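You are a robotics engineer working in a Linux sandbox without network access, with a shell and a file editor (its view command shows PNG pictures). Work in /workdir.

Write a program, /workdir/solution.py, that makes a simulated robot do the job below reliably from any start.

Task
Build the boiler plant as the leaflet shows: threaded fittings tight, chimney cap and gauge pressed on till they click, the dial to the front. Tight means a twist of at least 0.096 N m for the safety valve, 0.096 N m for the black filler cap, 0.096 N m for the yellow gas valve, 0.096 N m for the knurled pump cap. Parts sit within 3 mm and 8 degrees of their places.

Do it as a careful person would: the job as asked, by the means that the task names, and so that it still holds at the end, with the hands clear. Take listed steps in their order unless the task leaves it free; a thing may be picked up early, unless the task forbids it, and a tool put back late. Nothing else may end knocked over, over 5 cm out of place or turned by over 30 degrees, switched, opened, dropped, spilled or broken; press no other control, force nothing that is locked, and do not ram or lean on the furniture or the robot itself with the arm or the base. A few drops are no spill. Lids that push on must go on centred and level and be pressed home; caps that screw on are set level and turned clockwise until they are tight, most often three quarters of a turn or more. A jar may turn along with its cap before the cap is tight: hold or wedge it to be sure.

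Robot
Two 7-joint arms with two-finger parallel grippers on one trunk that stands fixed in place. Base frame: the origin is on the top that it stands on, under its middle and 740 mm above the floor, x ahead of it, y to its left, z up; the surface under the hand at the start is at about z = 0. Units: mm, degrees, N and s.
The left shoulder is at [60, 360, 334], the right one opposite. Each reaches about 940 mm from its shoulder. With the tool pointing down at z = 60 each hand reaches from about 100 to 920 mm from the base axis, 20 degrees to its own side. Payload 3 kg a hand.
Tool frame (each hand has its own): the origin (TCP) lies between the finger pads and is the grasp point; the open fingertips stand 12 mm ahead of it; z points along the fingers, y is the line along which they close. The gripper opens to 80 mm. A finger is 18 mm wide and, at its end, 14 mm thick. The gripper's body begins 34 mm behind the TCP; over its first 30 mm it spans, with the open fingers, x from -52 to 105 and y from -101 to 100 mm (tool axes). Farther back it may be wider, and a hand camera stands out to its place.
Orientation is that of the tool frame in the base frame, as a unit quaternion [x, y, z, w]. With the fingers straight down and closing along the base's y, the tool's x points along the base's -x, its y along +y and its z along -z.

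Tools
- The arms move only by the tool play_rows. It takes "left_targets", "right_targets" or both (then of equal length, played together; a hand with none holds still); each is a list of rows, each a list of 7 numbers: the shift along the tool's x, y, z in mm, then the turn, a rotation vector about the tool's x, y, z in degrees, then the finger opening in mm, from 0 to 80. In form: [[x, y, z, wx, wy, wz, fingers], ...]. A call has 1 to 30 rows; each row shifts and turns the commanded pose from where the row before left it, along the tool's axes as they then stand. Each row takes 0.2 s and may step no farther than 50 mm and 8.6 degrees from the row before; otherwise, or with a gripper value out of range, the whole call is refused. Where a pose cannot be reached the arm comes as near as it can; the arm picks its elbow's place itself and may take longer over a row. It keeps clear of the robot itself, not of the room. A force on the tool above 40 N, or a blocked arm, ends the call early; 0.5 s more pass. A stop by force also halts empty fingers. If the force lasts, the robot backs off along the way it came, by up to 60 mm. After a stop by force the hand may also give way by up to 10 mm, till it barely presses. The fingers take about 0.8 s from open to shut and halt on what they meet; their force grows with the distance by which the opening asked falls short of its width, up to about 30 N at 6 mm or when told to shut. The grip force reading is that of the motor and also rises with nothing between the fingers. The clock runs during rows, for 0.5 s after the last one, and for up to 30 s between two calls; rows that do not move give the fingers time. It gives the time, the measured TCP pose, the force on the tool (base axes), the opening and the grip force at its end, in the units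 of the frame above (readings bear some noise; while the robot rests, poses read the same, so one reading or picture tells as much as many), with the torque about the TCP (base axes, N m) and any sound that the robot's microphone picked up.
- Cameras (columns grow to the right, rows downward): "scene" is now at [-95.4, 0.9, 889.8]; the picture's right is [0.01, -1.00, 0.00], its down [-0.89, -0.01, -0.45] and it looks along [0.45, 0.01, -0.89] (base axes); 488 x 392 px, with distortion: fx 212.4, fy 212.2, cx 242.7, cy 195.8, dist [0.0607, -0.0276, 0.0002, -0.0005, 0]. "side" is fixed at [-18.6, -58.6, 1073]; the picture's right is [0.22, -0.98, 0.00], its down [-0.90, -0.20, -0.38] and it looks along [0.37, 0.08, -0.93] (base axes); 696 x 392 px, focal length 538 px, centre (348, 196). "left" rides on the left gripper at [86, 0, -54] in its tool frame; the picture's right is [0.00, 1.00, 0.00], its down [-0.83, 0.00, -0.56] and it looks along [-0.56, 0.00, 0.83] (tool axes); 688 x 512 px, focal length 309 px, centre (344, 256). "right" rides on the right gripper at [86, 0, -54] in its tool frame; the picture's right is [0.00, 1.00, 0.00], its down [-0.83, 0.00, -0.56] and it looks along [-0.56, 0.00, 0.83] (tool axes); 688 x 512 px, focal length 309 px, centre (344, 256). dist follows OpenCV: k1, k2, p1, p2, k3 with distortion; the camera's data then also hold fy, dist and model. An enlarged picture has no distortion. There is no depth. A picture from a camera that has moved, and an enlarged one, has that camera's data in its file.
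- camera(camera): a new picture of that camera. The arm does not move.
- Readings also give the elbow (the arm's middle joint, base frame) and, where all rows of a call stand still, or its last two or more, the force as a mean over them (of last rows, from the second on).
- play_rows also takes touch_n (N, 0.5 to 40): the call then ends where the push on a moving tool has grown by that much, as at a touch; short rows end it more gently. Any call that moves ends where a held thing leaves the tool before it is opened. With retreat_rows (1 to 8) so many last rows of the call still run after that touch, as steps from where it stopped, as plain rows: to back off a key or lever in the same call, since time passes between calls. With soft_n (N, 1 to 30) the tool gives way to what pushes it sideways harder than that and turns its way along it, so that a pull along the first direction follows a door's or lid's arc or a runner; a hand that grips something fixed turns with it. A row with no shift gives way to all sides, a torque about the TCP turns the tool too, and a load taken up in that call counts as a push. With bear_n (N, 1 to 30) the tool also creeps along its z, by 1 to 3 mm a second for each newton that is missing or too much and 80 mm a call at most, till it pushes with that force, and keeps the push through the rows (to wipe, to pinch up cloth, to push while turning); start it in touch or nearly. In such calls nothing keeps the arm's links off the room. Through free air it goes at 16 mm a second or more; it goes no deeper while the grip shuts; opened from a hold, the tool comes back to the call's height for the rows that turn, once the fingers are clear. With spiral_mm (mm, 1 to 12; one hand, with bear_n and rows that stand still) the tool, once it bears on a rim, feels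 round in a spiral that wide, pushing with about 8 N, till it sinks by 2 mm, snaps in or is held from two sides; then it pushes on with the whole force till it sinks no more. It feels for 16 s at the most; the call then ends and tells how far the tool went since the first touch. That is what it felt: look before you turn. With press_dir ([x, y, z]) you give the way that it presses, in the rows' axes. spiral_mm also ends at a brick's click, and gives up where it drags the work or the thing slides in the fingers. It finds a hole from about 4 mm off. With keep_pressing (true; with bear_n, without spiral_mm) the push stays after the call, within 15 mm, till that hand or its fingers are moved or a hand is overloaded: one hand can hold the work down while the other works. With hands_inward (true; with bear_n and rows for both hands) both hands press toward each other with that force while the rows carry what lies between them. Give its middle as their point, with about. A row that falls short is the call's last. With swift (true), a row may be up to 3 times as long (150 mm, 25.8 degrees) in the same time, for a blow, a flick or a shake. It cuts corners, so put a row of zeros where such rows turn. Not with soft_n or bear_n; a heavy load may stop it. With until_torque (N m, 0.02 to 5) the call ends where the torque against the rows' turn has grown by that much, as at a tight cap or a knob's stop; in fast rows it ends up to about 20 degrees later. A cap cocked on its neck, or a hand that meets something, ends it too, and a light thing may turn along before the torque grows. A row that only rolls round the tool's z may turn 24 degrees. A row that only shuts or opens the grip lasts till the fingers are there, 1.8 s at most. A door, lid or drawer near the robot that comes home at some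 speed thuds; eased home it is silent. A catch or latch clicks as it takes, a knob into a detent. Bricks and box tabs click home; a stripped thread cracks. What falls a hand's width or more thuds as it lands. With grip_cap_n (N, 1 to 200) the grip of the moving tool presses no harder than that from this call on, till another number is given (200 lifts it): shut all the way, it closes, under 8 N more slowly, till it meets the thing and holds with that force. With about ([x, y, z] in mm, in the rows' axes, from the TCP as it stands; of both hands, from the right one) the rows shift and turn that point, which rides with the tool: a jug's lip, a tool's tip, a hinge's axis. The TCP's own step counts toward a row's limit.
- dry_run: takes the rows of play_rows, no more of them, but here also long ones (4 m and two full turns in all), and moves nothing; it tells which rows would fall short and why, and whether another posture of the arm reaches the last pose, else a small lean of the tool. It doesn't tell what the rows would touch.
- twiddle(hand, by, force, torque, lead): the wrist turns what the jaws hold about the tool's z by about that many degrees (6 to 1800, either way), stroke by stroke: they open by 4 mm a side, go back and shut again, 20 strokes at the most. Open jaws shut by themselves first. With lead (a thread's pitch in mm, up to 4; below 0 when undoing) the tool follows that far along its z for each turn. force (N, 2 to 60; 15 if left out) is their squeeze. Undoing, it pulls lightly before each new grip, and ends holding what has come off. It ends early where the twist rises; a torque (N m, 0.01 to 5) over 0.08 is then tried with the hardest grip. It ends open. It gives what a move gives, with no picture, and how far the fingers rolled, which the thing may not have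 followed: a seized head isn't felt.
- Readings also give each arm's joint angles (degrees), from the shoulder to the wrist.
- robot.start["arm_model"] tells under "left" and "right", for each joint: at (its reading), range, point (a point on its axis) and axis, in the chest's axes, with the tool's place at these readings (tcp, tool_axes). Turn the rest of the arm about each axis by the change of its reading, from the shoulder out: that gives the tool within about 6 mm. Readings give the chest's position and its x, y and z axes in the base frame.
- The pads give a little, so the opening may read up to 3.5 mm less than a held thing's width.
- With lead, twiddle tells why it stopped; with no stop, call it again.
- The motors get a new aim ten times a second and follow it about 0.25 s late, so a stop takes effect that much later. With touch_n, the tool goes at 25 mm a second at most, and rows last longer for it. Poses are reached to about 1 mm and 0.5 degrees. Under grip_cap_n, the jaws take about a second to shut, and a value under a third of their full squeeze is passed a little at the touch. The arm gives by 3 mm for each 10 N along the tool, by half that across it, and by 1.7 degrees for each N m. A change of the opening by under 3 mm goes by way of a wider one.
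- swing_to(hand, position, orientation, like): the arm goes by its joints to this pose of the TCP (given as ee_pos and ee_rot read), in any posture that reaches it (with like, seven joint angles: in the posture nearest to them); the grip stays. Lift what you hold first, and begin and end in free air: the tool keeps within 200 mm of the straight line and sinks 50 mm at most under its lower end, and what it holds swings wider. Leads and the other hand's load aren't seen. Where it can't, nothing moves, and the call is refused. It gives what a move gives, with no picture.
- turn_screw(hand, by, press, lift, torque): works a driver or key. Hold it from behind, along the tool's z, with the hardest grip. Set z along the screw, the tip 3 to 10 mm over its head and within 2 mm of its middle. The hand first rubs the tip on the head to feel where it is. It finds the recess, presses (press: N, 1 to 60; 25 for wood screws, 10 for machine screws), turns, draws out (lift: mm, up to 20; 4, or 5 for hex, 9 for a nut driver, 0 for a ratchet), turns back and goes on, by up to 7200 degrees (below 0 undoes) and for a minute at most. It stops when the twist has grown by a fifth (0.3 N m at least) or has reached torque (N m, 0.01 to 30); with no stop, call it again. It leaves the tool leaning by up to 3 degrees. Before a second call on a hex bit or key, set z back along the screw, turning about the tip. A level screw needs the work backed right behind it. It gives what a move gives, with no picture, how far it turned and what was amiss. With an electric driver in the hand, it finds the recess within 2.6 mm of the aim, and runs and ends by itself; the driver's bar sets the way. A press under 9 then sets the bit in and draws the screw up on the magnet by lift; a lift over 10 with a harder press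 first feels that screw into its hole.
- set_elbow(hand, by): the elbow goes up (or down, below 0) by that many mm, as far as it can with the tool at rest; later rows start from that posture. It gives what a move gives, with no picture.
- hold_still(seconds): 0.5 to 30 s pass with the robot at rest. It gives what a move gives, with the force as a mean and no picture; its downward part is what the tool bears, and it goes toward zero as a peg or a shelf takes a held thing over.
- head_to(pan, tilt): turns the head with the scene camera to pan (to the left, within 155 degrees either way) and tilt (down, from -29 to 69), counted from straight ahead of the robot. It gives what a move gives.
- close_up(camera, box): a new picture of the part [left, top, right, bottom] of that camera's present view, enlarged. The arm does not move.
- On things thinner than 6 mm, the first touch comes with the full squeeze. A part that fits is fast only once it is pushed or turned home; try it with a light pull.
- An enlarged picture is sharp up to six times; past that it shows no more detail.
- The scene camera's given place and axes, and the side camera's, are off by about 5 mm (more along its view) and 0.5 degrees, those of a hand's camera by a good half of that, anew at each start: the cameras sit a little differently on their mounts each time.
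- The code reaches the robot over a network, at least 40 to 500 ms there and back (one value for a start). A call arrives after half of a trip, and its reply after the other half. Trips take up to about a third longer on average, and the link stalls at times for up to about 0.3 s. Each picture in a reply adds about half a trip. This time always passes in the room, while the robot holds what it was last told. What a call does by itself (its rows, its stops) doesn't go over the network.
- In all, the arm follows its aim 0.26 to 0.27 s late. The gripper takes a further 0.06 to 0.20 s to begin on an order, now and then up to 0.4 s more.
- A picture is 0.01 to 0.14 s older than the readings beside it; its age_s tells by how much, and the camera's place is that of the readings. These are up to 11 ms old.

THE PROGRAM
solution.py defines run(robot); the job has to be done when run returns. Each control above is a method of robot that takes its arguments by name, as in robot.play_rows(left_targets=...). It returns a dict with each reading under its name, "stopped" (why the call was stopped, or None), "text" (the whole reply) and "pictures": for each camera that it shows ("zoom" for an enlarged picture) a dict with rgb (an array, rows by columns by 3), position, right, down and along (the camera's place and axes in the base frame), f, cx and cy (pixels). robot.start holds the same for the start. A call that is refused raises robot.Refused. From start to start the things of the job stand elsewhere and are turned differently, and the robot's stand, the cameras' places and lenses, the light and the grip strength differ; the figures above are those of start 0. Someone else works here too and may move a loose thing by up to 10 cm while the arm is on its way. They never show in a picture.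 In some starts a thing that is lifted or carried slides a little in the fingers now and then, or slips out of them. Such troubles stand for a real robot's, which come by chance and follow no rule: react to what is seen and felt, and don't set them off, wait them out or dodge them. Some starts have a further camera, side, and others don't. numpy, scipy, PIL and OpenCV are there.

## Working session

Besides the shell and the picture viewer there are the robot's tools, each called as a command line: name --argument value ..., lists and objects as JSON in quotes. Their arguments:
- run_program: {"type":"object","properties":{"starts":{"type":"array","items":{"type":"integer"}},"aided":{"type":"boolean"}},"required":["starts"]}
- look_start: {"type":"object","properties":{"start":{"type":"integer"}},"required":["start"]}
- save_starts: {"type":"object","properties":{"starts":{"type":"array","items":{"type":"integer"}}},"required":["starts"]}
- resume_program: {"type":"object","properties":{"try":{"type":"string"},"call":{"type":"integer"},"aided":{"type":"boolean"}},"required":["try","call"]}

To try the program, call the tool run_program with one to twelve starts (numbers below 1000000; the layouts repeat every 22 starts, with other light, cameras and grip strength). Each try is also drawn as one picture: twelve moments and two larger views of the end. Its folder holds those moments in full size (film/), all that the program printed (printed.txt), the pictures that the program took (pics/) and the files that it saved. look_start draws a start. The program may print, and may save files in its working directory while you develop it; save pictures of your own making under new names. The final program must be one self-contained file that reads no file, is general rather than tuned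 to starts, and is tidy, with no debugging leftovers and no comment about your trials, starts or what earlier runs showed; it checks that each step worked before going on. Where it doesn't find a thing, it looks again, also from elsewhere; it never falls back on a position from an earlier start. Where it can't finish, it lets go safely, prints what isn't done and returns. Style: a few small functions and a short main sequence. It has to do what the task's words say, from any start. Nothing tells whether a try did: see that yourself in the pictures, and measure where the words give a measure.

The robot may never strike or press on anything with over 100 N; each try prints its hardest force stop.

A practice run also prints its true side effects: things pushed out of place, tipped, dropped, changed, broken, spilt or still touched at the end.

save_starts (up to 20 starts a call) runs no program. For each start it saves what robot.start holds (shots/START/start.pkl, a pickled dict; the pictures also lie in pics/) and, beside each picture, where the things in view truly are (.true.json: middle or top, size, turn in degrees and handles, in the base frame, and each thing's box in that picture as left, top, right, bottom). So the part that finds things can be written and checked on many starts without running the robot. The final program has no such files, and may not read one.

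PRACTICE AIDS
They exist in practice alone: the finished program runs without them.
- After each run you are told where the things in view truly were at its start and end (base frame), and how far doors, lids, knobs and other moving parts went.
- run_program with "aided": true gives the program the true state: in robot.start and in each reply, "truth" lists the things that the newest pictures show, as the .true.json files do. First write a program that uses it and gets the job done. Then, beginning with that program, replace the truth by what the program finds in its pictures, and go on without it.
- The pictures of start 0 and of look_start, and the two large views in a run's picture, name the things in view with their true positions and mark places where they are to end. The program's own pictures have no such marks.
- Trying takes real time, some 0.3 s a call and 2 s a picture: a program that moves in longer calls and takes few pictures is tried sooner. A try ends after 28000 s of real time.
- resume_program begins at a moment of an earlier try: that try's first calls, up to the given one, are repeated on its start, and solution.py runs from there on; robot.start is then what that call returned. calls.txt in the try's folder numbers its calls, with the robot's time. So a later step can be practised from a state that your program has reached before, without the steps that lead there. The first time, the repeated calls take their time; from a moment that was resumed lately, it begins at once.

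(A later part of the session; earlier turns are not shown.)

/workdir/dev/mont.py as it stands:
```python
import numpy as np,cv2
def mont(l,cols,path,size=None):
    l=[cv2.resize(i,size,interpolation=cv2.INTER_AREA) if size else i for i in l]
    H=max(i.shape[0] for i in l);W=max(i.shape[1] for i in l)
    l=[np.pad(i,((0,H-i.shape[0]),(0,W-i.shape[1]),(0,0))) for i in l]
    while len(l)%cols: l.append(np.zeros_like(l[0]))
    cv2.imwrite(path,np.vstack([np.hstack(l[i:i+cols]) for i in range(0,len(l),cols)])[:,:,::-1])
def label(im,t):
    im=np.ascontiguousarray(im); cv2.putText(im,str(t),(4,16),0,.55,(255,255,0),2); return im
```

```bash
cd /workdir; cat src/45_view.py src/50_edges.py
```

```text
# ---------------------------------------------------------------- views

class View:
    """A picture of a hand's camera: the whole, or enlarged round a point."""

    def __init__(self, arm, point=None, radius=None):
        self.arm, self.hand, self.offset = arm, arm.pose, np.zeros(3)
        self.robot_parts = [part for each in ARMS for part in each.solids] + [(WRIST, arm.other.pose)]
        self.arm_balls = np.concatenate([arm.body[:5], arm.other.body[:10], POST_BALLS])
        if radius is None:
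            picture = arm.robot.camera(camera=arm.side)["pictures"][arm.side]
        else:
            seen = carry(inv(arm.pose @ LENS @ arm.mount), [point])[0]
            half = np.clip(309 * radius * np.linalg.norm(seen) / seen[2] ** 2, 43, 256) * np.array([344 / 256, 1])
            centre = np.clip(309 * seen[:2] / seen[2] + [344, 256], half, [688, 512] - half)
            box = np.r_[centre - half, centre + half].round().astype(int).tolist()
            picture = arm.robot.close_up(camera=arm.side, box=box)["pictures"]["zoom"]
        self.rgb, self.f, self.centre = picture["rgb"], picture["f"], np.array([picture["cx"], picture["cy"]]) - 0.5
        self.given = frame(picture["position"], np.column_stack([picture[k] for k in ("right", "down", "along")]))
        keep_view(self)  # dev

    @property
    def pose(self):
        return frame(self.offset) @ self.given @ self.arm.mount

    @property
    def eye(self):
        return self.pose[:3, 3]

    def project(self, points):
        pose = self.pose.astype(points.dtype)
        seen = (points - pose[:3, 3]) @ pose[:3, :3]
        return seen[..., :2] * (self.f / np.maximum(seen[..., 2:], 1)) + self.centre.astype(points.dtype)


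def viewpoints(point, distances, slopes):
    """Tool poses from which the camera sees a point, and the directions from that point to the camera."""
    heading, slope, distance = np.array(list(itertools.product(range(0, 360, 15), slopes, distances)), float).T
    sight = (turn("z", heading) @ turn("y", slope))[:, :3, 0] * -1
    turned = turn("z", heading) @ turn("y", np.clip(slope - 64, -30, 8)) @ TOOL_DOWN
    return frame(point + sight * distance[:, None] - (turned @ LENS)[:, :3, 3]) @ turned, sight


def go_and_see(arms, point, relief, distances, slopes, dislike, helping=False):
    """Brings one of the arms to where its camera has the best free sight of a point."""
    poses, sights = viewpoints(point, distances, slopes)
    choices = []
    for arm in arms:
        angles, strain = arm.strain(poses, relief)
        points = carry(poses, hand_points(arm.opening)[::3])
        cost = strain + dislike(sights, (poses @ LENS)[:, :3, 3]) + abs(angles - arm.reads("joint angles")).max(1) / 150
        cost += np.maximum(relief.depth(points).max(1) + 18, 0) * 10 + np.maximum(70 - post_room(points), 0) ** 2 / 100
        cost += np.maximum(-arm.sign * poses[:, 1, 3], 0) / 100 + 1.5 * (not helping and not arm.other.parked)
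        choices += [(cost[k], arm.side, k, arm, angles[k]) for k in np.nonzero((strain < 8) & (cost < 40))[0]]
    failed = []
    for _, _, k, arm, angles in sorted(choices):
        way = np.linspace(arm.reads("joint angles"), angles, 12)[1:]
        fresh = len(failed) < 5 and all(other is not arm or angle(sights[k], sight) > 25 for other, sight in failed)
        if fresh and (not helping or ball_gap(arm.balls(way), arm.other.body).min() > 40):
            if not helping:
                arm.other.park(relief)
            if arm.drive(arm.way_to(poses[k], relief)):
                return arm
            failed.append((arm, sights[k]))
    return None


def unlike(earlier):
    """A dislike for sights near earlier ones."""
    return lambda sights, eyes: sum(6 * np.exp(-(angle(sights, e) / 40) ** 2) for e in earlier)


def survey(points, floor, distances, slopes, count):
    """Whole pictures of each point from several sides, taken from above a least height."""
    views, relief = [], Relief(floor=floor)
    for point in points:
        sights = []
        for _ in range(count):
            arm = go_and_see([ARMS[int(point[1] < 0)]], point, relief, distances, slopes, unlike(sights))
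            if arm:
                views.append(View(arm))
                sights.append(views[-1].eye - point)
    return views


def close_look(point, radius, earlier, without=(), arms=ARMS, targets=None):
    """One more enlarged picture of a point, with a free sight and from another side than these; none if it can't be had."""
    bodies = [(thing.shape, thing.pose) for thing in standing() if thing not in without]
    bodies += arms[0].other.solids if len(arms) == 1 else []
    quads = np.concatenate([carry(pose, shape.quads) for shape, pose in bodies])
    targets = point + radius / 4 * spread(6) * [1, 1, 0] if targets is None else targets

    def dislike(sights, eyes):
        blocked = np.mean([hidden(eyes, target, quads) for target in targets], axis=0)
        return 12 * blocked + unlike([eye - point for eye in earlier])(sights, eyes) + np.linalg.norm(eyes - point, axis=1) / 100

    distances = np.array([180, 240, 320]) + radius / 2
    arm = go_and_see(arms, point, Relief(), distances, [32, 45, 58], dislike, helping=len(arms) == 1)
    return [View(arm, point, radius)] if arm else []


def look_at(point, radius, without, count=2):
    """Enlarged pictures of a point from several sides."""
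    views = []
    for _ in range(count):
        views += close_look(point, radius, [view.eye for view in views], without)
    return views


# ---------------------------------------------------------------- fitting outlines to the pictures' edges

def in_sight(view, points, things):
    """Which points show in a picture, with neither these things nor the robot in front of them."""
    uv, eye = view.project(points), view.eye
    shown = (uv > 3).all(1) & (uv < np.array(view.rgb.shape[1::-1]) - 4).all(1)
    rays, bodies = unit(points - eye), view.robot_parts + [(thing.shape, thing.pose) for thing in things]
    for shape, pose in bodies:
        toward = carry(pose, [shape.middle])[0] - eye
        near = shown & (np.linalg.norm(np.cross(rays, toward), axis=1) < shape.radius)
        if near.any():
            back = inv(pose)
            shown[near] = ~hidden(carry(back, points[near]), carry(back, [eye])[0], shape.quads)
    toward = view.arm_balls[:, :3] - eye
    along = np.clip(rays @ toward.T, 0, np.linalg.norm(points - eye, axis=1)[:, None])
    return shown & (np.linalg.norm(rays[:, None] * along[..., None] - toward, axis=2) > view.arm_balls[:, 3]).all(1)


def visible_outline(thing, view, most=400):
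    """Points of a thing's outline that show in a picture, the directions across them (own axes), and weights."""
    points, across, contour = thing.shape.outline(carry(inv(thing.pose), [view.eye])[0])
    uv = view.project(carry(thing.pose, points))
    keep = np.nonzero((uv > 3).all(1) & (uv < view.rgb.shape[1::-1]).all(1))[0]
    every = len(keep) // most + 1
    keep = keep[::every]
    keep = keep[in_sight(view, carry(thing.pose, points[keep]), standing())]
    return points[keep], across[keep], np.where(contour[keep], 0.1, 0.06), every


def edge_peaks(view, points, across, reach):
    """For each outline point, the offsets (mm) and strengths of the picture's four best edges along it."""
    pixel = np.linalg.norm(points.mean(0) - view.eye) / view.f
    step = max(0.8 * pixel, reach / 20)
    count = max(np.ceil(reach / step), 2)
    t = np.arange(-count - 3, count + 4) * step
    sideways = np.cross(across, unit(points - view.eye)) * max(1.5 * pixel, 0.3)
    grid = (points[:, None] + sideways[:, None] * np.c_[[-1, 0, 1]])[:, :, None] + across[:, None, None] * t[:, None]
    uv = view.project(grid.reshape(len(points), -1, 3).astype("f4"))
    tone = cv2.remap(view.rgb, uv, None, cv2.INTER_LINEAR, borderMode=cv2.BORDER_REPLICATE).astype("f4")
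    tone = (tone / (tone.mean(1, keepdims=True) + 25)).reshape(len(points), 3, len(t), 3)
    tone = (tone[:, :, :-2] + 2 * tone[:, :, 1:-1] + tone[:, :, 2:]) / 4
    line = tone.mean(1)
    slope = np.linalg.norm(line[:, 2:] - line[:, :-2], axis=2)
    skew = np.linalg.norm(tone[:, 2, 2:-2] - tone[:, 0, 2:-2], axis=2) * step / np.linalg.norm(sideways[0])
    left, mid, right = slope[:, :-2], slope[:, 1:-1], slope[:, 2:]
    clear = np.maximum(mid - 1.2 * skew - 0.02, 0)
    strength = clear / (clear + 0.12) * (mid > left) * (mid >= right)
    offset = t[3:-3] + step * np.clip(0.5 * (right - left) / (2 * mid - left - right + 1e-6), -0.5, 0.5)
    best = np.argsort(-strength, axis=1)[:, :4]
    return np.take_along_axis(offset, best, 1), np.take_along_axis(strength, best, 1), np.full(len(points), pixel)


def settle_edges(rates, offsets, strengths, pixels, weights, stiffness, slack, reach):
    """The parameter step that moves the outline points onto edges, trusting ever nearer ones."""
    step = np.zeros(rates.shape[1])
    for width in np.geomspace(reach / 2, reach / 6, 8):
        width = np.hypot(width, 0.5 * pixels)[:, None]
        like = strengths * np.exp(-0.5 * ((offsets - (rates @ step)[:, None]) / width) ** 2)
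        share = like / (like.sum(1, keepdims=True) + 0.25) * weights[:, None] / width ** 2
        normal = rates.T @ (rates * share.sum(1)[:, None]) + stiffness
        step = np.linalg.solve(normal, rates.T @ (share * offsets).sum(1) + stiffness @ slack)
    return step, like.max(1)


def play(across, up, tilt, yaw, axes=HERE):
    """The stiffness of a pose that is trusted to so many mm and degrees along and about these axes."""
    both = np.kron(np.eye(2), axes[:3, :3])
    return both @ np.diag(1 / np.r_[np.broadcast_to(across, 2), up, np.broadcast_to(tilt, 2), yaw] ** 2) @ both.T


FLAT, LOOSE, FIXED = play(20, 0.02, 0.01, 10), play(8, 4, 10, 15), play(0.2, 0.2, 0.1, 0.1)


def fit_outlines(stiffness, views, reaches, mounts=None, most=400):
    """Moves things, each as freely as its stiffness allows, till their outlines lie on the pictures' edges.

    Each picture may shift a little, and the cameras' mounts move too if their stiffness is given.
    Returns for each thing how well its outline is borne out (0 to 1) and how many of its points showed.
    """
    things = list(stiffness)
    blocks = [stiffness[t] for t in things] + [FIXED * 1e6 if mounts is None else mounts] * 2 + [np.eye(3) / 0.3 ** 2] * len(views)
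    moved, first = np.zeros(sum(map(len, blocks))), np.cumsum([0] + [len(b) for b in blocks])
    for view in views:
        view.offset = np.zeros(3)
    for number, reach in enumerate(reaches):
        if number < 2:
            outlines = [(i, j, *visible_outline(thing, view, most)) for i, thing in enumerate(things)
                        for j, view in enumerate(views)]
        rows, middles = [], [thing.middle for thing in things]
        for i, j, points, across, weights, every in (o for o in outlines if len(o[2]) > 3):
            view, pose = views[j], things[i].pose
            points, across = carry(pose, points), across @ pose[:3, :3].T
            rates, lens = np.zeros((len(points), len(moved)), "f4"), view.pose[:3, :3]
            mount, own = first[len(things) + ARMS.index(view.arm)], first[len(things) + 2 + j]
            rates[:, first[i]:first[i] + 6] = np.c_[across, np.radians(np.cross(points - middles[i], across))]
            rates[:, mount:mount + 6] = -np.c_[across @ lens, np.radians(np.cross(points - view.eye, across)) @ lens]
            rates[:, own:own + 3] = -across
            rows.append((rates, *edge_peaks(view, points, across, reach), weights, np.tile([i, every], (len(points), 1))))
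        if not rows:
            return dict.fromkeys(things, (0, 0))
        *data, owner = map(np.concatenate, zip(*rows))
        step, like = settle_edges(*data, block_diag(*blocks), -moved, reach)
        moved += step
        steps = np.split(step, first[1:-1])
        for thing, middle, part in zip(things, middles, steps):
            thing.pose = nudge(thing.pose, part, middle)
        for arm, part in zip(ARMS, steps[len(things):]):
            arm.mount = arm.mount @ frame(part[:3]) @ spin(part[3:])
        for view, part in zip(views, steps[len(things) + 2:]):
            view.offset = view.offset + part
    borne, length = (np.bincount(owner[:, 0], w * owner[:, 1], len(things)) for w in (like, 1))
    return dict(zip(things, zip(borne / (length + 5), length)))
```

```bash
cd /workdir; cat src/55_colours.py; cat dev/g6.py dev/g1.py dev/strip.py
```

```text
# ---------------------------------------------------------------- finding things by their colours

# Each material as a mixture. A term holds its share, then the means and the spreads of
# log(red / green), log(blue / green) and log(green), in hundredths, with the table's green made TABLE_GREEN.
TABLE_GREEN = np.array([80, 96, 82])
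PALETTE = {
    GREEN: [(95, -17, -14, 469, 4, 4, 17), (5, -17, -14, 430, 5, 5, 30), (30, 62, 6, 410, 4, 3, 13)],
    ENAMEL: [(5, -25, -14, 388, 9, 9, 28), (61, -35, -14, 440, 6, 4, 15), (34, -19, -5, 454, 5, 5, 19)],
    WOOD: [(3, 19, -21, 400, 7, 5, 28), (10, 21, -18, 449, 4, 5, 27), (87, 19, -17, 482, 4, 4, 17)],
    BRASS: [(55, 22, -67, 423, 14, 15, 23), (8, -2, -40, 423, 7, 10, 27), (28, 18, -48, 478, 6, 12, 34),
            (9, 8, -25, 540, 4, 13, 15)],
    COPPER: [(5, 59, -65, 362, 7, 14, 25), (34, 48, -50, 403, 7, 9, 20), (33, 36, -36, 419, 10, 8, 20),
             (23, 33, -28, 467, 6, 6, 30), (5, 20, -15, 535, 8, 8, 15)],
    LAGGING: [(78, 42, -26, 402, 6, 8, 29), (22, 30, -8, 444, 6, 8, 17)],
    BLACK: [(29, 10, -6, 354, 7, 7, 18), (30, -8, -7, 345, 7, 7, 30), (10, 19, -13, 355, 6, 8, 30),
            (31, 2, 9, 413, 4, 5, 30)],
    STEEL: [(25, 0, 6, 457, 5, 6, 28), (25, 1, 6, 521, 4, 6, 25), (25, -14, -10, 415, 7, 5, 25),
            (25, 22, -16, 425, 6, 5, 25)],
    RED: [(65, 87, -9, 351, 13, 7, 28), (25, 67, 3, 425, 12, 5, 23), (10, 40, 5, 460, 12, 6, 25)],
    BLUE: [(46, -22, 28, 391, 15, 11, 34), (31, -35, 49, 428, 7, 6, 20), (22, -20, 41, 460, 5, 5, 18)],
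    YELLOW: [(15, 23, -75, 430, 9, 23, 17), (55, 24, -87, 481, 4, 13, 22), (30, 18, -55, 502, 5, 11, 16)],
    WHITE: [(30, 0, -2, 480, 7, 6, 20), (70, 4, 0, 516, 4, 5, 16)],
    PAPER: [(100, 3, 2, 500, 6, 6, 30)],
}
HUE_LOW, HUE_STEP, HUE_COUNT = np.array([-60, -120, 260]), np.array([4, 4, 14]), np.array([45, 48, 22])
ON_TABLE, ON_PLATE, ON_BOARD, ON_ANY, COVERED = range(5)
SIDES = spin([(0, 0, 0), (180, 0, 0), (0, 90, 0), (90, 0, 0), (0, -90, 0), (-90, 0, 0)])


def gain_table():
    """For each material, background and colour: from 1 where the colour speaks for the material to -1 against."""
    hues = HUE_LOW + (np.indices(HUE_COUNT).reshape(3, -1).T + 0.5) * HUE_STEP
    like = np.array([sum(t[0] * np.exp(-0.5 * (((hues - t[1:4]) / t[4:]) ** 2).sum(1)) / np.prod(t[4:])
                         for t in PALETTE[m]) for m in range(len(PALETTE))])
    ground = np.stack([*like[:3], like[:3].max(0)])
    gains = np.zeros((len(like), 5, len(hues)), "f4")
    for m, own in enumerate(like):
        rival = 0.3 * np.delete(like, [GREEN, ENAMEL, WOOD, PAPER, m], 0).max(0)
        blame = 0 if m in (ENAMEL, WOOD, PAPER) else 0.5
        gains[m, :4] = (own - ground - blame * rival) / (own + ground + rival + 1e-4)
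    gains[STEEL] = gains[STEEL].clip(-0.15)
    return gains.reshape(len(like), -1)


GAINS = gain_table()


def bench_grid(spacing, low=BENCH[0], high=BENCH[1], z=0):
    x, y = np.meshgrid(*(np.arange(a, b, spacing) for a, b in zip(low, high)), indexing="ij")
    return np.stack([x, y, np.full(x.shape, z)], -1).astype("f4")


def pixels(view, points):
    """Each point's pixel, by its number; what falls outside goes to the picture's rim."""
    u, v = np.moveaxis(view.project(points) + np.float32(0.5), -1, 0)
    high, wide = view.rgb.shape[:2]
    return v.clip(0, high - 1).astype(np.int32) * wide + u.clip(0, wide - 1).astype(np.int32)


def balance_colours(views):
    """Sets each camera's colour gains so that the table has its usual green."""
    for arm in ARMS:
        rgb = np.concatenate([v.rgb.reshape(-1, 3)[pixels(v, bench_grid(15))] for v in views if v.arm is arm]).reshape(-1, 3)
        red, green, blue = rgb.T.astype(float)
        arm.gains = TABLE_GREEN / np.median(rgb[(green > 1.02 * red) & (green > 1.05 * blue) & (green < 1.4 * red)], axis=0)


def find_bench(views):
    """Draws in the far and the side edges of the region searched to those of the green table."""
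    grid = bench_grid(5)
    colours = np.array([view.colours[pixels(view, grid)] for view in views])
    seen = colours < HUE_COUNT.prod()
    green = (GAINS[GREEN, colours + seen * ON_BOARD * HUE_COUNT.prod()] > 0.95).sum(0) > 0.5 * seen.sum(0)
    for axis in (0, 1):
        on = np.moveaxis(grid, axis, 0)[green.mean(1 - axis) > 0.12, 0, axis]
        BENCH[:, axis] = on[0], on[-1] - 5


def cover(view, bodies, balls=()):
    """Takes the pixels that these bodies and balls fill out of a picture's colours."""
    mask = np.zeros(view.rgb.shape[:2], np.uint8)
    for shape, pose in bodies:
        quads = shape.quads[(shape.materials != WOOD) & (shape.materials != ENAMEL)]
        for quad in view.project(carry(pose, quads)).clip(-2e4, 2e4).round().astype(np.int32):
            cv2.fillConvexPoly(mask, quad, 1)
    for ball in balls:
        rim = ball[:3] + ball[3] * SIGHTS
        if carry(inv(view.pose), rim)[:, 2].min() > 10:
            cv2.fillConvexPoly(mask, cv2.convexHull(view.project(rim).clip(-2e4, 2e4).astype(np.int32)), 1)
    size = 2 * int(1.2 + view.f / 350) + 1
    view.colours[cv2.dilate(mask, np.ones((size, size), np.uint8)).ravel() > 0] = COVERED * HUE_COUNT.prod()


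def read_colours(view, known):
    """Notes each pixel's colour and background, leaving out the robot, the known things and the room beyond."""
    tone = np.log(np.minimum(view.rgb * view.arm.gains.astype("f4"), 255) + 12) * 100
    hue = np.stack([tone[..., 0] - tone[..., 1], tone[..., 2] - tone[..., 1], tone[..., 1]])
    bins = [((h - low) / step).astype(np.int32) for h, low, step in zip(hue, HUE_LOW.tolist(), HUE_STEP.tolist())]
    corner = BENCH[0] - [120, 0]
    plan = np.full((BENCH[1] - corner)[::-1], ON_TABLE, np.uint8)
    for margin in (7, -7):
        for thing, ground in ((BOARD, ON_BOARD), (RACK, ON_BOARD), (PLATE, ON_PLATE)):
            if thing in known:
                box = (thing.shape.corners.max(0) + margin) * [(1, 1, 0), (-1, 1, 0), (-1, -1, 0), (1, -1, 0)]
                cv2.fillConvexPoly(plan, (carry(thing.pose, box)[:, :2] - corner).astype(np.int32),
                                   ON_ANY if margin > 0 else ground)
    lens = np.array([[view.f, 0, view.centre[0]], [0, view.f, view.centre[1]], [0, 0, 1]])
    ground = cv2.warpPerspective(plan, lens @ (inv(view.pose) @ shift(*corner, 6))[:3, [0, 1, 3]], view.rgb.shape[1::-1],
                                 flags=cv2.INTER_NEAREST, borderValue=COVERED)
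    ground[[0, -1]] = ground[:, [0, -1]] = COVERED
    view.colours = (ground.astype(np.int32) * HUE_COUNT.prod() + np.ravel_multi_index(bins, HUE_COUNT, "clip")).astype(np.int32).ravel()
    cover(view, view.robot_parts + [(thing.shape, thing.pose) for thing in known], view.arm_balls)


def best_views(point, views, count=7):
    """The pictures that show the surroundings of a point best."""
    around = (point + 15 * spread(12)).astype("f4")
    worth = [np.mean(v.colours[pixels(v, around)] < COVERED * HUE_COUNT.prod()) ** 2 * v.f / np.linalg.norm(point - v.eye)
             for v in views]
    return [views[k] for k in np.argsort(worth)[::-1][:count] if worth[k] > 0.2 * max(worth)]


def explained(thing, poses, views, every=1):
    """How much of a picture (square mm, on average) each pose of a thing accounts for by its colours."""
    points, materials, shown = thing.shape.dabs
    points, materials, shown = points[::every], materials[::every], shown[:, ::every]
    moved, back, total = carry(poses.astype("f4"), points), inv(poses), np.zeros(len(poses))
    for view in views:
        sight = np.argmax((carry(back, [view.eye])[:, 0] - thing.shape.middle) @ SIGHTS.T, axis=1)
        total += (GAINS[materials, view.colours[pixels(view, moved)]] * shown[sight]).sum(1)
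    return total * every / max(len(views), 1)


def improve(thing, poses, views, spreads, rounds=9):
    """Each of these poses moved, by trial, to where the thing accounts for more; and for how much it does."""
    chance, weights = np.random.default_rng(0), np.log(11 / np.arange(1, 11))
    for size in np.geomspace(1, 0.15, rounds):
        steps = chance.normal(size=(len(poses), 25, 6)) * spreads * size
        steps, middles = np.concatenate([steps, -steps], 1), carry(poses, [thing.shape.middle])
        tried = nudge(poses.repeat(50, 0), steps.reshape(-1, 6), middles[:, 0].repeat(50, 0))
        best = np.argsort(-explained(thing, tried, views, 2).reshape(-1, 50), axis=1)[:, :10, None]
        poses = nudge(poses, weights @ np.take_along_axis(steps, best, 1) / weights.sum(), middles[:, 0])
    return poses, explained(thing, poses, views)


def likely_spots(part, views, low, high, count):
    """The spots between two corners where the pictures agree best on a part's main colours."""
    gain = (0.5 * GAINS[part.shape.shares > 0.2].max(0) + GAINS[part.shape.shares.argmax()].clip(-0.25)).clip(-0.4)
    spacing = 3 + part.shape.radius / 15
    grid = np.stack([bench_grid(spacing, np.maximum(low, BENCH[0] + 25), np.minimum(high, BENCH[1] - 30), z)
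                     for z in np.linspace(6, 1.8 * part.shape.middle[2] + 6, 4)])
    colours = np.array([view.colours[pixels(view, grid)] for view in views])
    votes = gain[colours].sum(0) / ((colours < COVERED * HUE_COUNT.prod()).sum(0) + 0.15 * len(views))
    blur = np.sqrt(part.shape.area) / 5 / spacing
    votes, spots = np.max([cv2.GaussianBlur(layer, (0, 0), blur) for layer in votes], axis=0), []
    votes -= cv2.GaussianBlur(votes, (0, 0), 6 * blur).clip(0)
    along, behind, _ = np.moveaxis(carry(inv(LEAFLET.pose), grid[1]), 2, 0)
    votes[(post_room(grid[1][:, :, None]) < 0) | (abs(along) < 220) & (behind > -70)] = -1
    for _ in range(count):
        spots.append(grid[1].reshape(-1, 3)[votes.argmax()])
        votes[np.linalg.norm(grid[1] - spots[-1], axis=2) < 10 + 0.6 * part.shape.radius] = -1
    return spots


def same_pose(thing, A, B):
    """How far (mm) the thing's corners lie from one pose to the other, allowing for its symmetry."""
    points = thing.shape.corners[::len(thing.shape.corners) // 40 + 1]
    return np.linalg.norm(carry(A @ thing.twins, points) - carry(B, points), axis=2).max(1).min()


def distinct(thing, poses, amounts, count):
    """The best few of these poses that differ from each other and account for nearly as much as the best."""
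    kept = []
    for k in np.argsort(-amounts)[:6 * count]:
        if len(kept) < count and amounts[k] >= amounts.max() - 0.4 * abs(amounts.max()) and all(
                same_pose(thing, poses[k], pose) > 0.5 * thing.shape.radius for pose in kept):
            kept.append(poses[k])
    return np.array(kept)


def resting_poses(part, spot, views, reach, count):
    """The best few ways in which a part may stand or lie near a spot, improved by trial, and their amounts."""
    steps = frame(list(itertools.product((-reach, 0, reach), (-reach, 0, reach), (0, 9))))
    poses = []
    for k, side in enumerate(SIDES[:{1: 6, 2: 4}.get(len(part.twins), 3)] @ frame(-part.shape.heart)):
        headings = turn("z", range(0, 360 // len(part.twins) if k < 2 else 360, 15))
        poses.append(shift(*spot[:2], -carry(side, part.shape.corners)[:, 2].min()) @ headings @ side)
    poses = steps @ np.concatenate(poses)[:, None]
    amounts = explained(part, poses.reshape(-1, 4, 4), views[:5], 4).reshape(len(poses), -1)
    starts = distinct(part, poses[np.arange(len(poses)), amounts.argmax(1)], amounts.max(1), count)
    return improve(part, starts, views, np.repeat([2 + part.shape.radius / 15, 4 + part.shape.radius / 5], 3))


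def best_guess(part, views, low, high, effort):
    """The pose between two corners in which a part accounts for most, that amount, and the pictures used."""
    found = []
    for spot in likely_spots(part, views, low, high, 4 * effort):
        near = best_views(spot, views)
        poses, amounts = resting_poses(part, spot, near, 2 + effort * part.shape.radius / 10, 1 + effort)
        found += [(poses[k], amounts[k], near) for k in np.argsort(-amounts)[:effort]]
    worth = np.array([amount * min(len(near) / 4, 1) for _, amount, near in found]) / part.shape.area
    close = np.nonzero(worth > worth.max() - 0.3 * effort)[0]
    for k in close if len(close) > 1 else []:
        part.pose = found[k][0]
        worth[k] += 1.5 * effort * fit_outlines({part: LOOSE}, found[k][2], (4, 2), most=160)[part][0]
    part.pose = None
    note("  guess", part.name, *["%s %.2f %.2f |" % (carry(f[0], [part.shape.middle])[0].round(), f[1] / part.shape.area, w) for f, w in zip(found, worth)])  # dev
    return found[worth.argmax()]


def choose(thing, poses, views, reaches=(4, 2.5, 1.5), stiffness=LOOSE):
    """Gives a thing the pose, grown from one of these, that edges and colours bear out best; returns how well."""
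    top = thing.shape.corners[thing.shape.corners[:, 2] > thing.shape.corners[:, 2].max() - 0.5]
    stands_on_head = np.ptp(top[:, :2], axis=0).min() > 0.5 * top[0, 2]
    results = []
    for thing.pose in poses:
        edges, length = fit_outlines({thing: stiffness}, views, reaches, most=160)[thing]
        colours = explained(thing, thing.pose[None], views)[0] / thing.shape.area
        odd = np.interp(thing.pose[2, 2], [-0.8, -0.4, 0.6, 0.9], [0.03 if stands_on_head else 0.2, 0.02, 0.02, 0])
        results.append((edges, length, colours, odd, thing.pose))
    usual = np.mean([result[1] for result in results]) + 1
    edges, _, colours, _, thing.pose = max(results, key=lambda r: (r[0] - 0.15) * r[1] / usual + 0.5 * r[2] - r[3])
    note("  choose", thing.name, thing.middle, "tilt %.0f" % angle(thing.pose[:3, 2], UP), " | ".join("%.2f %.2f %.2f t%.0f" % (r[0], r[1] / usual, r[2], angle(r[4][:3, 2], UP)) for r in results))  # dev
    return edges, colours


def flat_pose(thing, views, away_from=None):
    """The pose, flat on the table, in which a big thing accounts for most in all the pictures."""
    spots = bench_grid(55, BENCH[0] + 90, BENCH[1] - 60).reshape(-1, 3)
    if away_from is not None:
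        spots = spots[np.linalg.norm(spots - away_from, axis=1) > 260]
    poses = (frame(spots)[:, None] @ turn("z", range(0, 360, 20))).reshape(-1, 4, 4)
    poses = poses[np.argsort(-explained(thing, poses, views, 8))[:8]]
    poses, amounts = improve(thing, poses, views, [25, 25, 0, 0, 0, 10], 12)
    return poses[amounts.argmax()]


def find_plate(views):
    for view in views:
        read_colours(view, [BOARD, RACK])
    return choose(PLATE, flat_pose(PLATE, views) @ turn("z", [0, 180]), views, (10, 5, 2.5), FLAT)


def find_furniture(views):
    """Finds the boards, the leaflet and the bedplate, and by them how the cameras sit on their mounts."""
    balance_colours(views)
    for view in views:
        read_colours(view, [])
    find_bench(views)
    for view in views:
        read_colours(view, [])
    LEAFLET.pose, BOARD.pose = flat_pose(LEAFLET, views), flat_pose(BOARD, views)
    RACK.pose = flat_pose(BOARD, views, BOARD.middle)
    fit_outlines(dict.fromkeys([BOARD, RACK], FLAT), views, [30, 16, 8, 4], play(3, 3, 0.3, 0.3), 200)
    results, boards = [], [BOARD.pose, RACK.pose]
    for k, flip in itertools.product((0, 1), (0, 180)):
        BOARD.pose, RACK.pose = boards[1 - k], boards[k] @ turn("z", flip)
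        results.append((fit_outlines({RACK: FLAT}, views, [5, 3])[RACK][0], BOARD.pose, RACK.pose))
    note("racks", [round(r[0], 2) for r in results], "bench", BENCH.ravel())  # dev
    _, BOARD.pose, RACK.pose = max(results, key=lambda result: result[0])
    find_plate(views)
    return fit_outlines(dict.fromkeys(FURNITURE, FLAT), views, [25, 12, 6, 3])


def settle_on(part, pose, views):
    """Tries all the ways in which a part may rest where this pose has it; tells whether the best is borne out."""
    poses, amounts = resting_poses(part, carry(pose, [part.shape.heart])[0], views, 2, 10)
    edges, colours = choose(part, [pose, *distinct(part, poses, amounts, 7)], views)
    part.trust = edges, colours  # dev
    return edges > 0.26 and colours > 0.04 and edges + colours > 0.42


def find_parts(parts, views, low=BENCH[0], high=BENCH[1]):
    """Finds parts in the pictures; tells whether all are sure. What accounts for most takes its pixels first."""
    sure = []
    for part in parts:
        part.pose = None
    for view in views:
        read_colours(view, standing())
    for effort in (1, 2, 3):
        guesses = {part: (None, 1.3 * part.shape.area, []) for part in parts if part.pose is None}
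        while guesses:
            part = max(guesses, key=lambda each: guesses[each][1])
            pose, amount, near = guesses.pop(part)
            if pose is None or explained(part, pose[None], near)[0] < amount - 0.1 * abs(amount):
                guesses[part] = best_guess(part, views, low, high, effort)
                continue
            sure += [part] * int(settle_on(part, pose, near))
            if part in sure or effort == 3:
                for view in views:
                    cover(view, [(part.shape, part.pose)])
            else:
                part.pose = None
    return len(sure) == len(parts)
exec(open('/workdir/dev/g5.py').read().split("if __name__")[0])
def breakdown(path,part,alone=False,top=4):
    load_state(path)
    if angle(part.pose[:3,2],UP)<4: part.pose=frame(part.middle)@turn('z',rotvec(part.pose)[2])@frame(-part.shape.middle)
    with posed({p:None for p in PARTS if p is not part and alone}):
        for p in PARTS[:PARTS.index(part)]*alone: p.pose=p.place
        relief=Relief([part])
        twins=turn("z", np.degrees(np.arctan2(part.pose[2, 1], part.pose[2, 0])) * part.round) @ part.twins
        widths,flaws,kinds,tools=holds(part); poses=part.pose@twins
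        lean=lean_costs(poses,tools,widths); k,t=np.nonzero(lean<BARRED); T=poses[t]@tools[k]
        print(path,part.name,len(tools),'holds',len(k),'poses', part.middle, part.pose[:3,0], part.pose[:3,2])
        pr=np.array([post_room(carry(T[i],hand_points(widths[k[i]]+7)))-POST_GAP for i in range(len(T))])
        rf=np.array([relief.room(T[i:i+1],finger_points(widths[k[i]]+7))[0] for i in range(len(T))]); rb=relief.room(T,SWEPT_POINTS)
        for arm in ARMS:
            ang,s0=arm.solve(T); _,s=arm.strain(T,relief)
            tot=s+flaws[k]+lean[k,t]+np.maximum(3-pr,0)*3+np.maximum(2-np.minimum(rf,rb),0)*10
            for i in np.argsort(tot)[:top]: print(' ',arm.side[0],'tot %.1f ik %.1f strain %.1f post %.1f fing %.1f body %.1f flaw %.1f w %.0f lean %.0f'%(tot[i],s0[i],s[i],pr[i],rf[i],rb[i],flaws[k[i]],widths[k[i]],angle(T[i,:3,2],-UP)),T[i,:3,3].round(),T[i,:3,0].round(1))
        t=time.process_time(); print('   =>',show(next_grasp(part,0),part),'%.0fs'%(time.process_time()-t))
if __name__=='__main__':
    for a in sys.argv[1:]:
        p,n,*alone=a.split(':'); breakdown(p,BY[n.replace('_',' ')],bool(alone))
# kinematic rehearsal of the build on surveyed layouts
exec(open('/workdir/dev/lib.py').read())
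boot(0); QUIET=True
LOG=[]
def look_at(*a,**k): return []
def check_plant(): pass
def checkpoint(p): pass
def sits(part,views): return all(h is PLATE or h.built for h in part.hosts) and apart(frame(part.pose[:3,3]),frame(part.place[:3,3]))[0]<6 and part.pose[2,2]>.99
def show(g,part):
    W=g.pose; T=part.pose@W; kind='T' if not g.goal.hosts else 'H' if g.goal.hosts==[RACK] else ''
    return '%s%s:%.0f%s'%(part.name.replace(' ','_'),kind and '>'+kind,g.cost,g.arm.side[0])
def move(part,views,choose_grasp,whim):
    g=None
    for more in range(0,8,3):
        g=choose_grasp(part,whim+more//3)
        break
    if not g: LOG.append('NOGRASP-'+part.name.replace(' ','_')); return None
    if g.cost>10 or g.goal.hosts!=part.hosts: LOG.append(show(g,part))
    tw,_=stance(g.arm,part,inv(g.pose),g.width,g.goal,Relief([part]))
    part.pose=g.goal.pose()@tw
    part.fast=part.finish=='click' and g.goal.hosts==part.hosts
    MOVES[0]+=1
    return g
def tighten(part,views,whim):
    g=turning_grasp(part,whim)
    if not g: LOG.append('NOTURN-'+part.name); raise Trouble('x')
    LOG.append('(%s %d/%.0f)'%(part.name[:3],g.stroke,g.cost)); part.fast=True; part.pose=part.place
for n in map(int,sys.argv[1:]):
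    load_state(f'data/state{n}.pkl'); LOG.clear(); MOVES=[0]; t=time.process_time()
    try: build()
    except Trouble as e: LOG.append('FAILED '+str(e))
    out=[k+('x%d'%len(list(g)) if 0 else '') for k,g in itertools.groupby(LOG)]
    print(n,'moves',MOVES[0],'cpu %.0f'%(time.process_time()-t),' '.join(out),flush=True)
import sys
out, dedent = [], None
for l in sys.stdin.read().split("\n"):
    ind = len(l) - len(l.lstrip())
    if dedent is not None and l.strip() and ind <= dedent: dedent = None
    if l.endswith("# dev"):
        if l.split("  # dev")[0].rstrip().endswith(":"): dedent = ind
        continue
    out.append(l[4:] if dedent is not None else l)
print("\n".join(out), end="")
```

```bash
cd /workdir; cat dev/hooks.py; cat dev/lib.py | head -60
```

```text
# dev hooks
import resource as _resource, time as _time, pickle as _pickle, os as _os
np.set_printoptions(suppress=True, linewidth=200, precision=2)
_SEEN = Counter(); _T0 = _time.time(); _LOG = []; _COUNT = [0]; QUIET = False


def note(*words):
    text = " ".join(("%.2f" % w) if isinstance(w, (float, np.floating)) else str(w) for w in words)
    if _os.path.basename(_os.getcwd()) == "workdir":
        if not QUIET: print(text)
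        return
    with open("log.txt", "a") as f:
        f.write("[%4d cpu%4d t%6.1f] %s\n" % (_time.time() - _T0, _time.process_time(), READINGS.get("time", 0), text))


def keep_view(view):
    _os.makedirs("views", exist_ok=True)
    view.number = _COUNT[0]; _COUNT[0] += 1
    d = {k: v for k, v in view.__dict__.items() if k not in ("arm", "rgb", "robot_parts", "colours")}
    d["parts"] = [([PALM, FINGER, WRIST].index(s), p) for s, p in view.robot_parts]
    d.update(side=view.arm.side, png=cv2.imencode(".png", view.rgb, [cv2.IMWRITE_PNG_COMPRESSION, 1])[1], mount=view.arm.mount,
             world={t.name: t.pose for t in FURNITURE + PARTS}, load=[(a.side, a.load and a.load.name, a.hold, a.pose) for a in ARMS])
    _pickle.dump(d, open("views/%04d.pkl" % view.number, "wb"))
    note("view", view.number, view.arm.side, "f", int(view.f), view.eye)


def save_state(path):
    _pickle.dump(dict(poses={t.name: t.pose for t in FURNITURE + PARTS}, built=[t.name for t in PARTS if t.built], fast=[t.name for t in PARTS if t.fast], mounts=[a.mount for a in ARMS],
                      gains=[a.gains for a in ARMS], bench=BENCH.copy()), open(path, "wb"))


def load_state(path):
    d = _pickle.load(open(path, "rb"))
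    for t in FURNITURE + PARTS:
        t.pose, t.built, t.fast = d["poses"].get(t.name), t.name in d["built"], t.name in d.get("fast", [])
    for a, m, g in zip(ARMS, d["mounts"], d["gains"]):
        a.mount, a.gains = m, g
    BENCH[:] = d["bench"]


class Counted:
    def __init__(self, robot):
        self.robot, self.start, self.count, self.Refused = robot, robot.start, 0, robot.Refused

    def __getattr__(self, name):
        def call(**kw):
            self.count += 1
            return getattr(self.robot, name)(**kw)
        return call


def off(part, pose):
    """Error of a part against a pose, for the log."""
    d = inv(pose) @ part.pose
    return "d%s tilt %.1f yaw %.1f" % (d[:3, 3].round(2), angle(d[:3, 2], UP), rotvec(d)[2])


def note_play(arm, rows, options):
    extra = [l for l in READINGS["text"].splitlines() if not l.startswith(("time", "left_", "right_", "chest", "head", "stopped", "left joints", "right joints"))]
    text = " ".join([READINGS["stopped"] or ""] + extra)
    for a, b in (("(the readings are from after the stop)", ""), ("the commanded pose is now the measured one", ""), ("the commanded pose now lies on the row's line, as far along as the tool got", ""), ("the force on the tool changed by as much as was asked", "touch"), ("stopped in ", ""), (" (left hand)", ""), (" (right hand)", "")):
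        text = text.replace(a, b)
    note("  play", arm.side[0], len(rows), options or "", arm.pose[:3, 3], "F", arm.reads("wrist_force"), "T", arm.reads("torque"), "w", arm.reads("opening"), text)


def note_dry(arm, reply, last, rows, pull):
    if "short" in reply:
        note("DRY", arm.side, rows, pull, last[:3, 3].round(), reply[reply.index("("):][:150].replace("the arm would ", "").replace("short by ", ""))


def checkpoint(part):
    _os.makedirs("states", exist_ok=True)
    count = getattr(ARMS[0].robot, "count", 0)
    save_state("states/%d.pkl" % count)
    note("CHECKPOINT", count, part and part.name, part and part.built, "rss", _resource.getrusage(0).ru_maxrss // 1024)
    _SEEN[part] += 1
    if part is BOILER and part.built and _os.path.exists("/workdir/omit") and not _SEEN["omitted"]:
        _SEEN["omitted"] = 1
        n = int(_os.getcwd().split("start")[-1].split("_")[0]) % 22
        omit = [p for p in (FILLER, SAFETY, CHIMNEY, DOME, GAUGE, CHIMNEY_CAP, GAS_VALVE) if (n, p) not in ((4, DOME), (15, SAFETY))]
        for p in omit:
            for tag in ("real", "ghost"):
                if tag == "ghost":
                    if p is GAS_VALVE:
                        continue
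                    p.pose = p.place
                clone = Thing.__new__(Thing)
                clone.name, clone.shape, clone.pose, clone.twins = tag + p.name, p.shape, p.pose, p.twins
                FURNITURE.append(clone)
            PARTS.remove(p)
    if part and part.built and _os.path.exists("/workdir/until") and part.name == open("/workdir/until").read().strip():
        raise Trouble("dev until")
    if _os.path.exists("/workdir/limits"):
        most, minutes = map(int, open("/workdir/limits").read().split())
        if part and not part.built and _SEEN[part] > most or READINGS["time"] - ARMS[0].robot.start["time"] > minutes:
            raise Trouble("dev limit")
        if part and not part.built and _SEEN[part] == most:
            note("GIVEUP", part.name)
            part.built = True


def resume(robot):
    """Dev: /workdir/resume.txt names a state file for resumed tries; /workdir/skip skips the survey where it is known."""
    n = int(_os.getcwd().split("start")[-1].split("_")[0])
    if robot.start["time"] > 1:
        path = [l.strip() for l in open("/workdir/resume.txt") if f"start{n}/" in l][-1]
        robot.count = int(path.split("/")[-1][:-4])
        load_state("/workdir/" + path)
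        for a in ARMS:
            a.opening = float(a.reads("opening"))
        return True
    if _os.path.exists("/workdir/skip") and _os.path.exists(f"/workdir/data/state{n}.pkl"):
        load_state(f"/workdir/data/state{n}.pkl")
        return True
    return False


def MARGIN_TEST(arm, grasp, start, centre, turned):
    if not _os.path.exists("/workdir/margin"):
        return
    for level in (0.14, 0.17, 0.2, 0.25):
        arm.grip(grasp.opening)
        arm.follow(arc(nudge(start, [0, 0, 0, 0, 0, -turned], centre), centre, -turned))
        arm.grip(0)
        stopped = arm.follow(arc(arm.pose, centre, min(grasp.stroke, 30)), until_torque=level)
        turned = rotvec(start @ inv(arm.pose))[2]
        note("margin", level, bool(stopped), turned, arm.reads("grip_force"))
        if not stopped:
            break
import glob, sys, pickle, json, time
sys.path.insert(0,'/workdir/dev')
from mont import *
for _f in sorted(glob.glob('/workdir/src/*.py'))+['/workdir/dev/hooks.py']: exec(compile(open(_f).read(),_f,'exec'))
class Fake:
    def __init__(s,n=0): s.start=pickle.load(open(f'/workdir/shots/{n}/start.pkl','rb'))
def boot(n=0):
    r=Fake(n); READINGS.update(r.start); ARMS[:]=[Arm(r,'left'),Arm(r,'right')]; return r
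BY={t.name:t for t in FURNITURE+PARTS}
def load_view(path):
    d=pickle.load(open(path,'rb')); v=View.__new__(View); v.__dict__.update(d); v.rgb=cv2.imdecode(d['png'],1); del v.png
    v.arm=ARMS[d['side']=='right']; return v
def load_views(run): return [load_view(p) for p in sorted(glob.glob(run+'/views/*.pkl'))]
_lv=load_view
def load_view(path):
    v=_lv(path)
    if hasattr(v,'parts'): v.robot_parts=[([PALM,FINGER,WRIST][k],p) for k,p in v.parts]
    else:
        v.robot_parts=[(PALM,v.hand)]+[(FINGER,p) for p in v.hand@finger_poses(v.opening)]
        v.arm_balls=np.concatenate([v.beside,POST_BALLS])
    return v
TRUE={'boiler bedplate':PLATE,'ceramic burner':BURNER,'copper boiler':BOILER,'steam dome':DOME,'black chimney':CHIMNEY,'red gas tank':GAS,'blue water tank':WATER,'hand pump':PUMP,'wing valve':WING,'pump ram':RAM,'yellow gas pipe':GAS_PIPE,'white feed pipe':FEED_PIPE,'blue water pipe':WATER_PIPE,'safety valve':SAFETY,'black filler cap':FILLER,'boiler saddle':LEFT_SADDLE}
def truth(n):
    out={}
    for f in glob.glob(f'/workdir/shots/{n%22}/pics/*.true.json'):
        for t in json.load(open(f))['things']:
            if t['name'] not in TRUE: continue
            th=TRUE[t['name']]
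            if th is LEFT_SADDLE and th in out and out[th]['centre']!=t['centre']: th=RIGHT_SADDLE
            out[th]=t
    return out
def true_pose(th,t): return frame(t['centre'])@turn('z',t['yaw'])@frame(-th.shape.middle)
def reset():
    BENCH[:]=[[70,-680],[725,760]]
    for t in FURNITURE+PARTS: t.pose=None
    for a in ARMS: a.mount=HERE
def draw(v,things=None,k=1):
    im=cv2.resize(v.rgb,None,fx=k,fy=k,interpolation=cv2.INTER_CUBIC) if k!=1 else v.rgb.copy()
    for t in things or standing():
        p,*_=visible_outline(t,v,2000)
        for u in (v.project(carry(t.pose,p))+.5)*k-.5: cv2.circle(im,tuple(int(round(x*8)) for x in u),4,(0,255,255),-1,16,3)
    return im
def crop(v,p,rad,things=None,px=200,tag=''):
    u=v.project(np.array([p],float))[0]; z=px/2/(rad*v.f/np.linalg.norm(p-v.eye))
    M=np.array([[-z,0,px/2+z*u[0]],[0,-z,px/2+z*u[1]]]); im=cv2.convertScaleAbs(cv2.warpAffine(v.rgb,M,(px,px),flags=cv2.INTER_CUBIC),alpha=1.25)
    for t in things or []:
        q,*_=visible_outline(t,v,600)
        if len(q):
            for w in v.project(carry(t.pose,q))@M[:,:2].T+M[:,2]: cv2.circle(im,tuple(int(round(x*8)) for x in w),4,(0,255,255),-1,16,3)
    return label(im,tag) if tag else im
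RUNS={0:'013_start0',2:'013_start2',**{n:f'014_start{n}' for n in (1,3,4,5,6,7,8,9,10,15,18,19)}}
def gainmap(v,m):
    g=GAINS[m][v.colours].reshape(v.rgb.shape[:2]); im=np.stack([np.clip(-g,0,1)*160,np.clip(g,0,1)*255,(v.colours.reshape(g.shape)>=COVERED*HUE_COUNT.prod())*120],-1)
    return (im*.75+v.rgb*.25).astype('u1')
```

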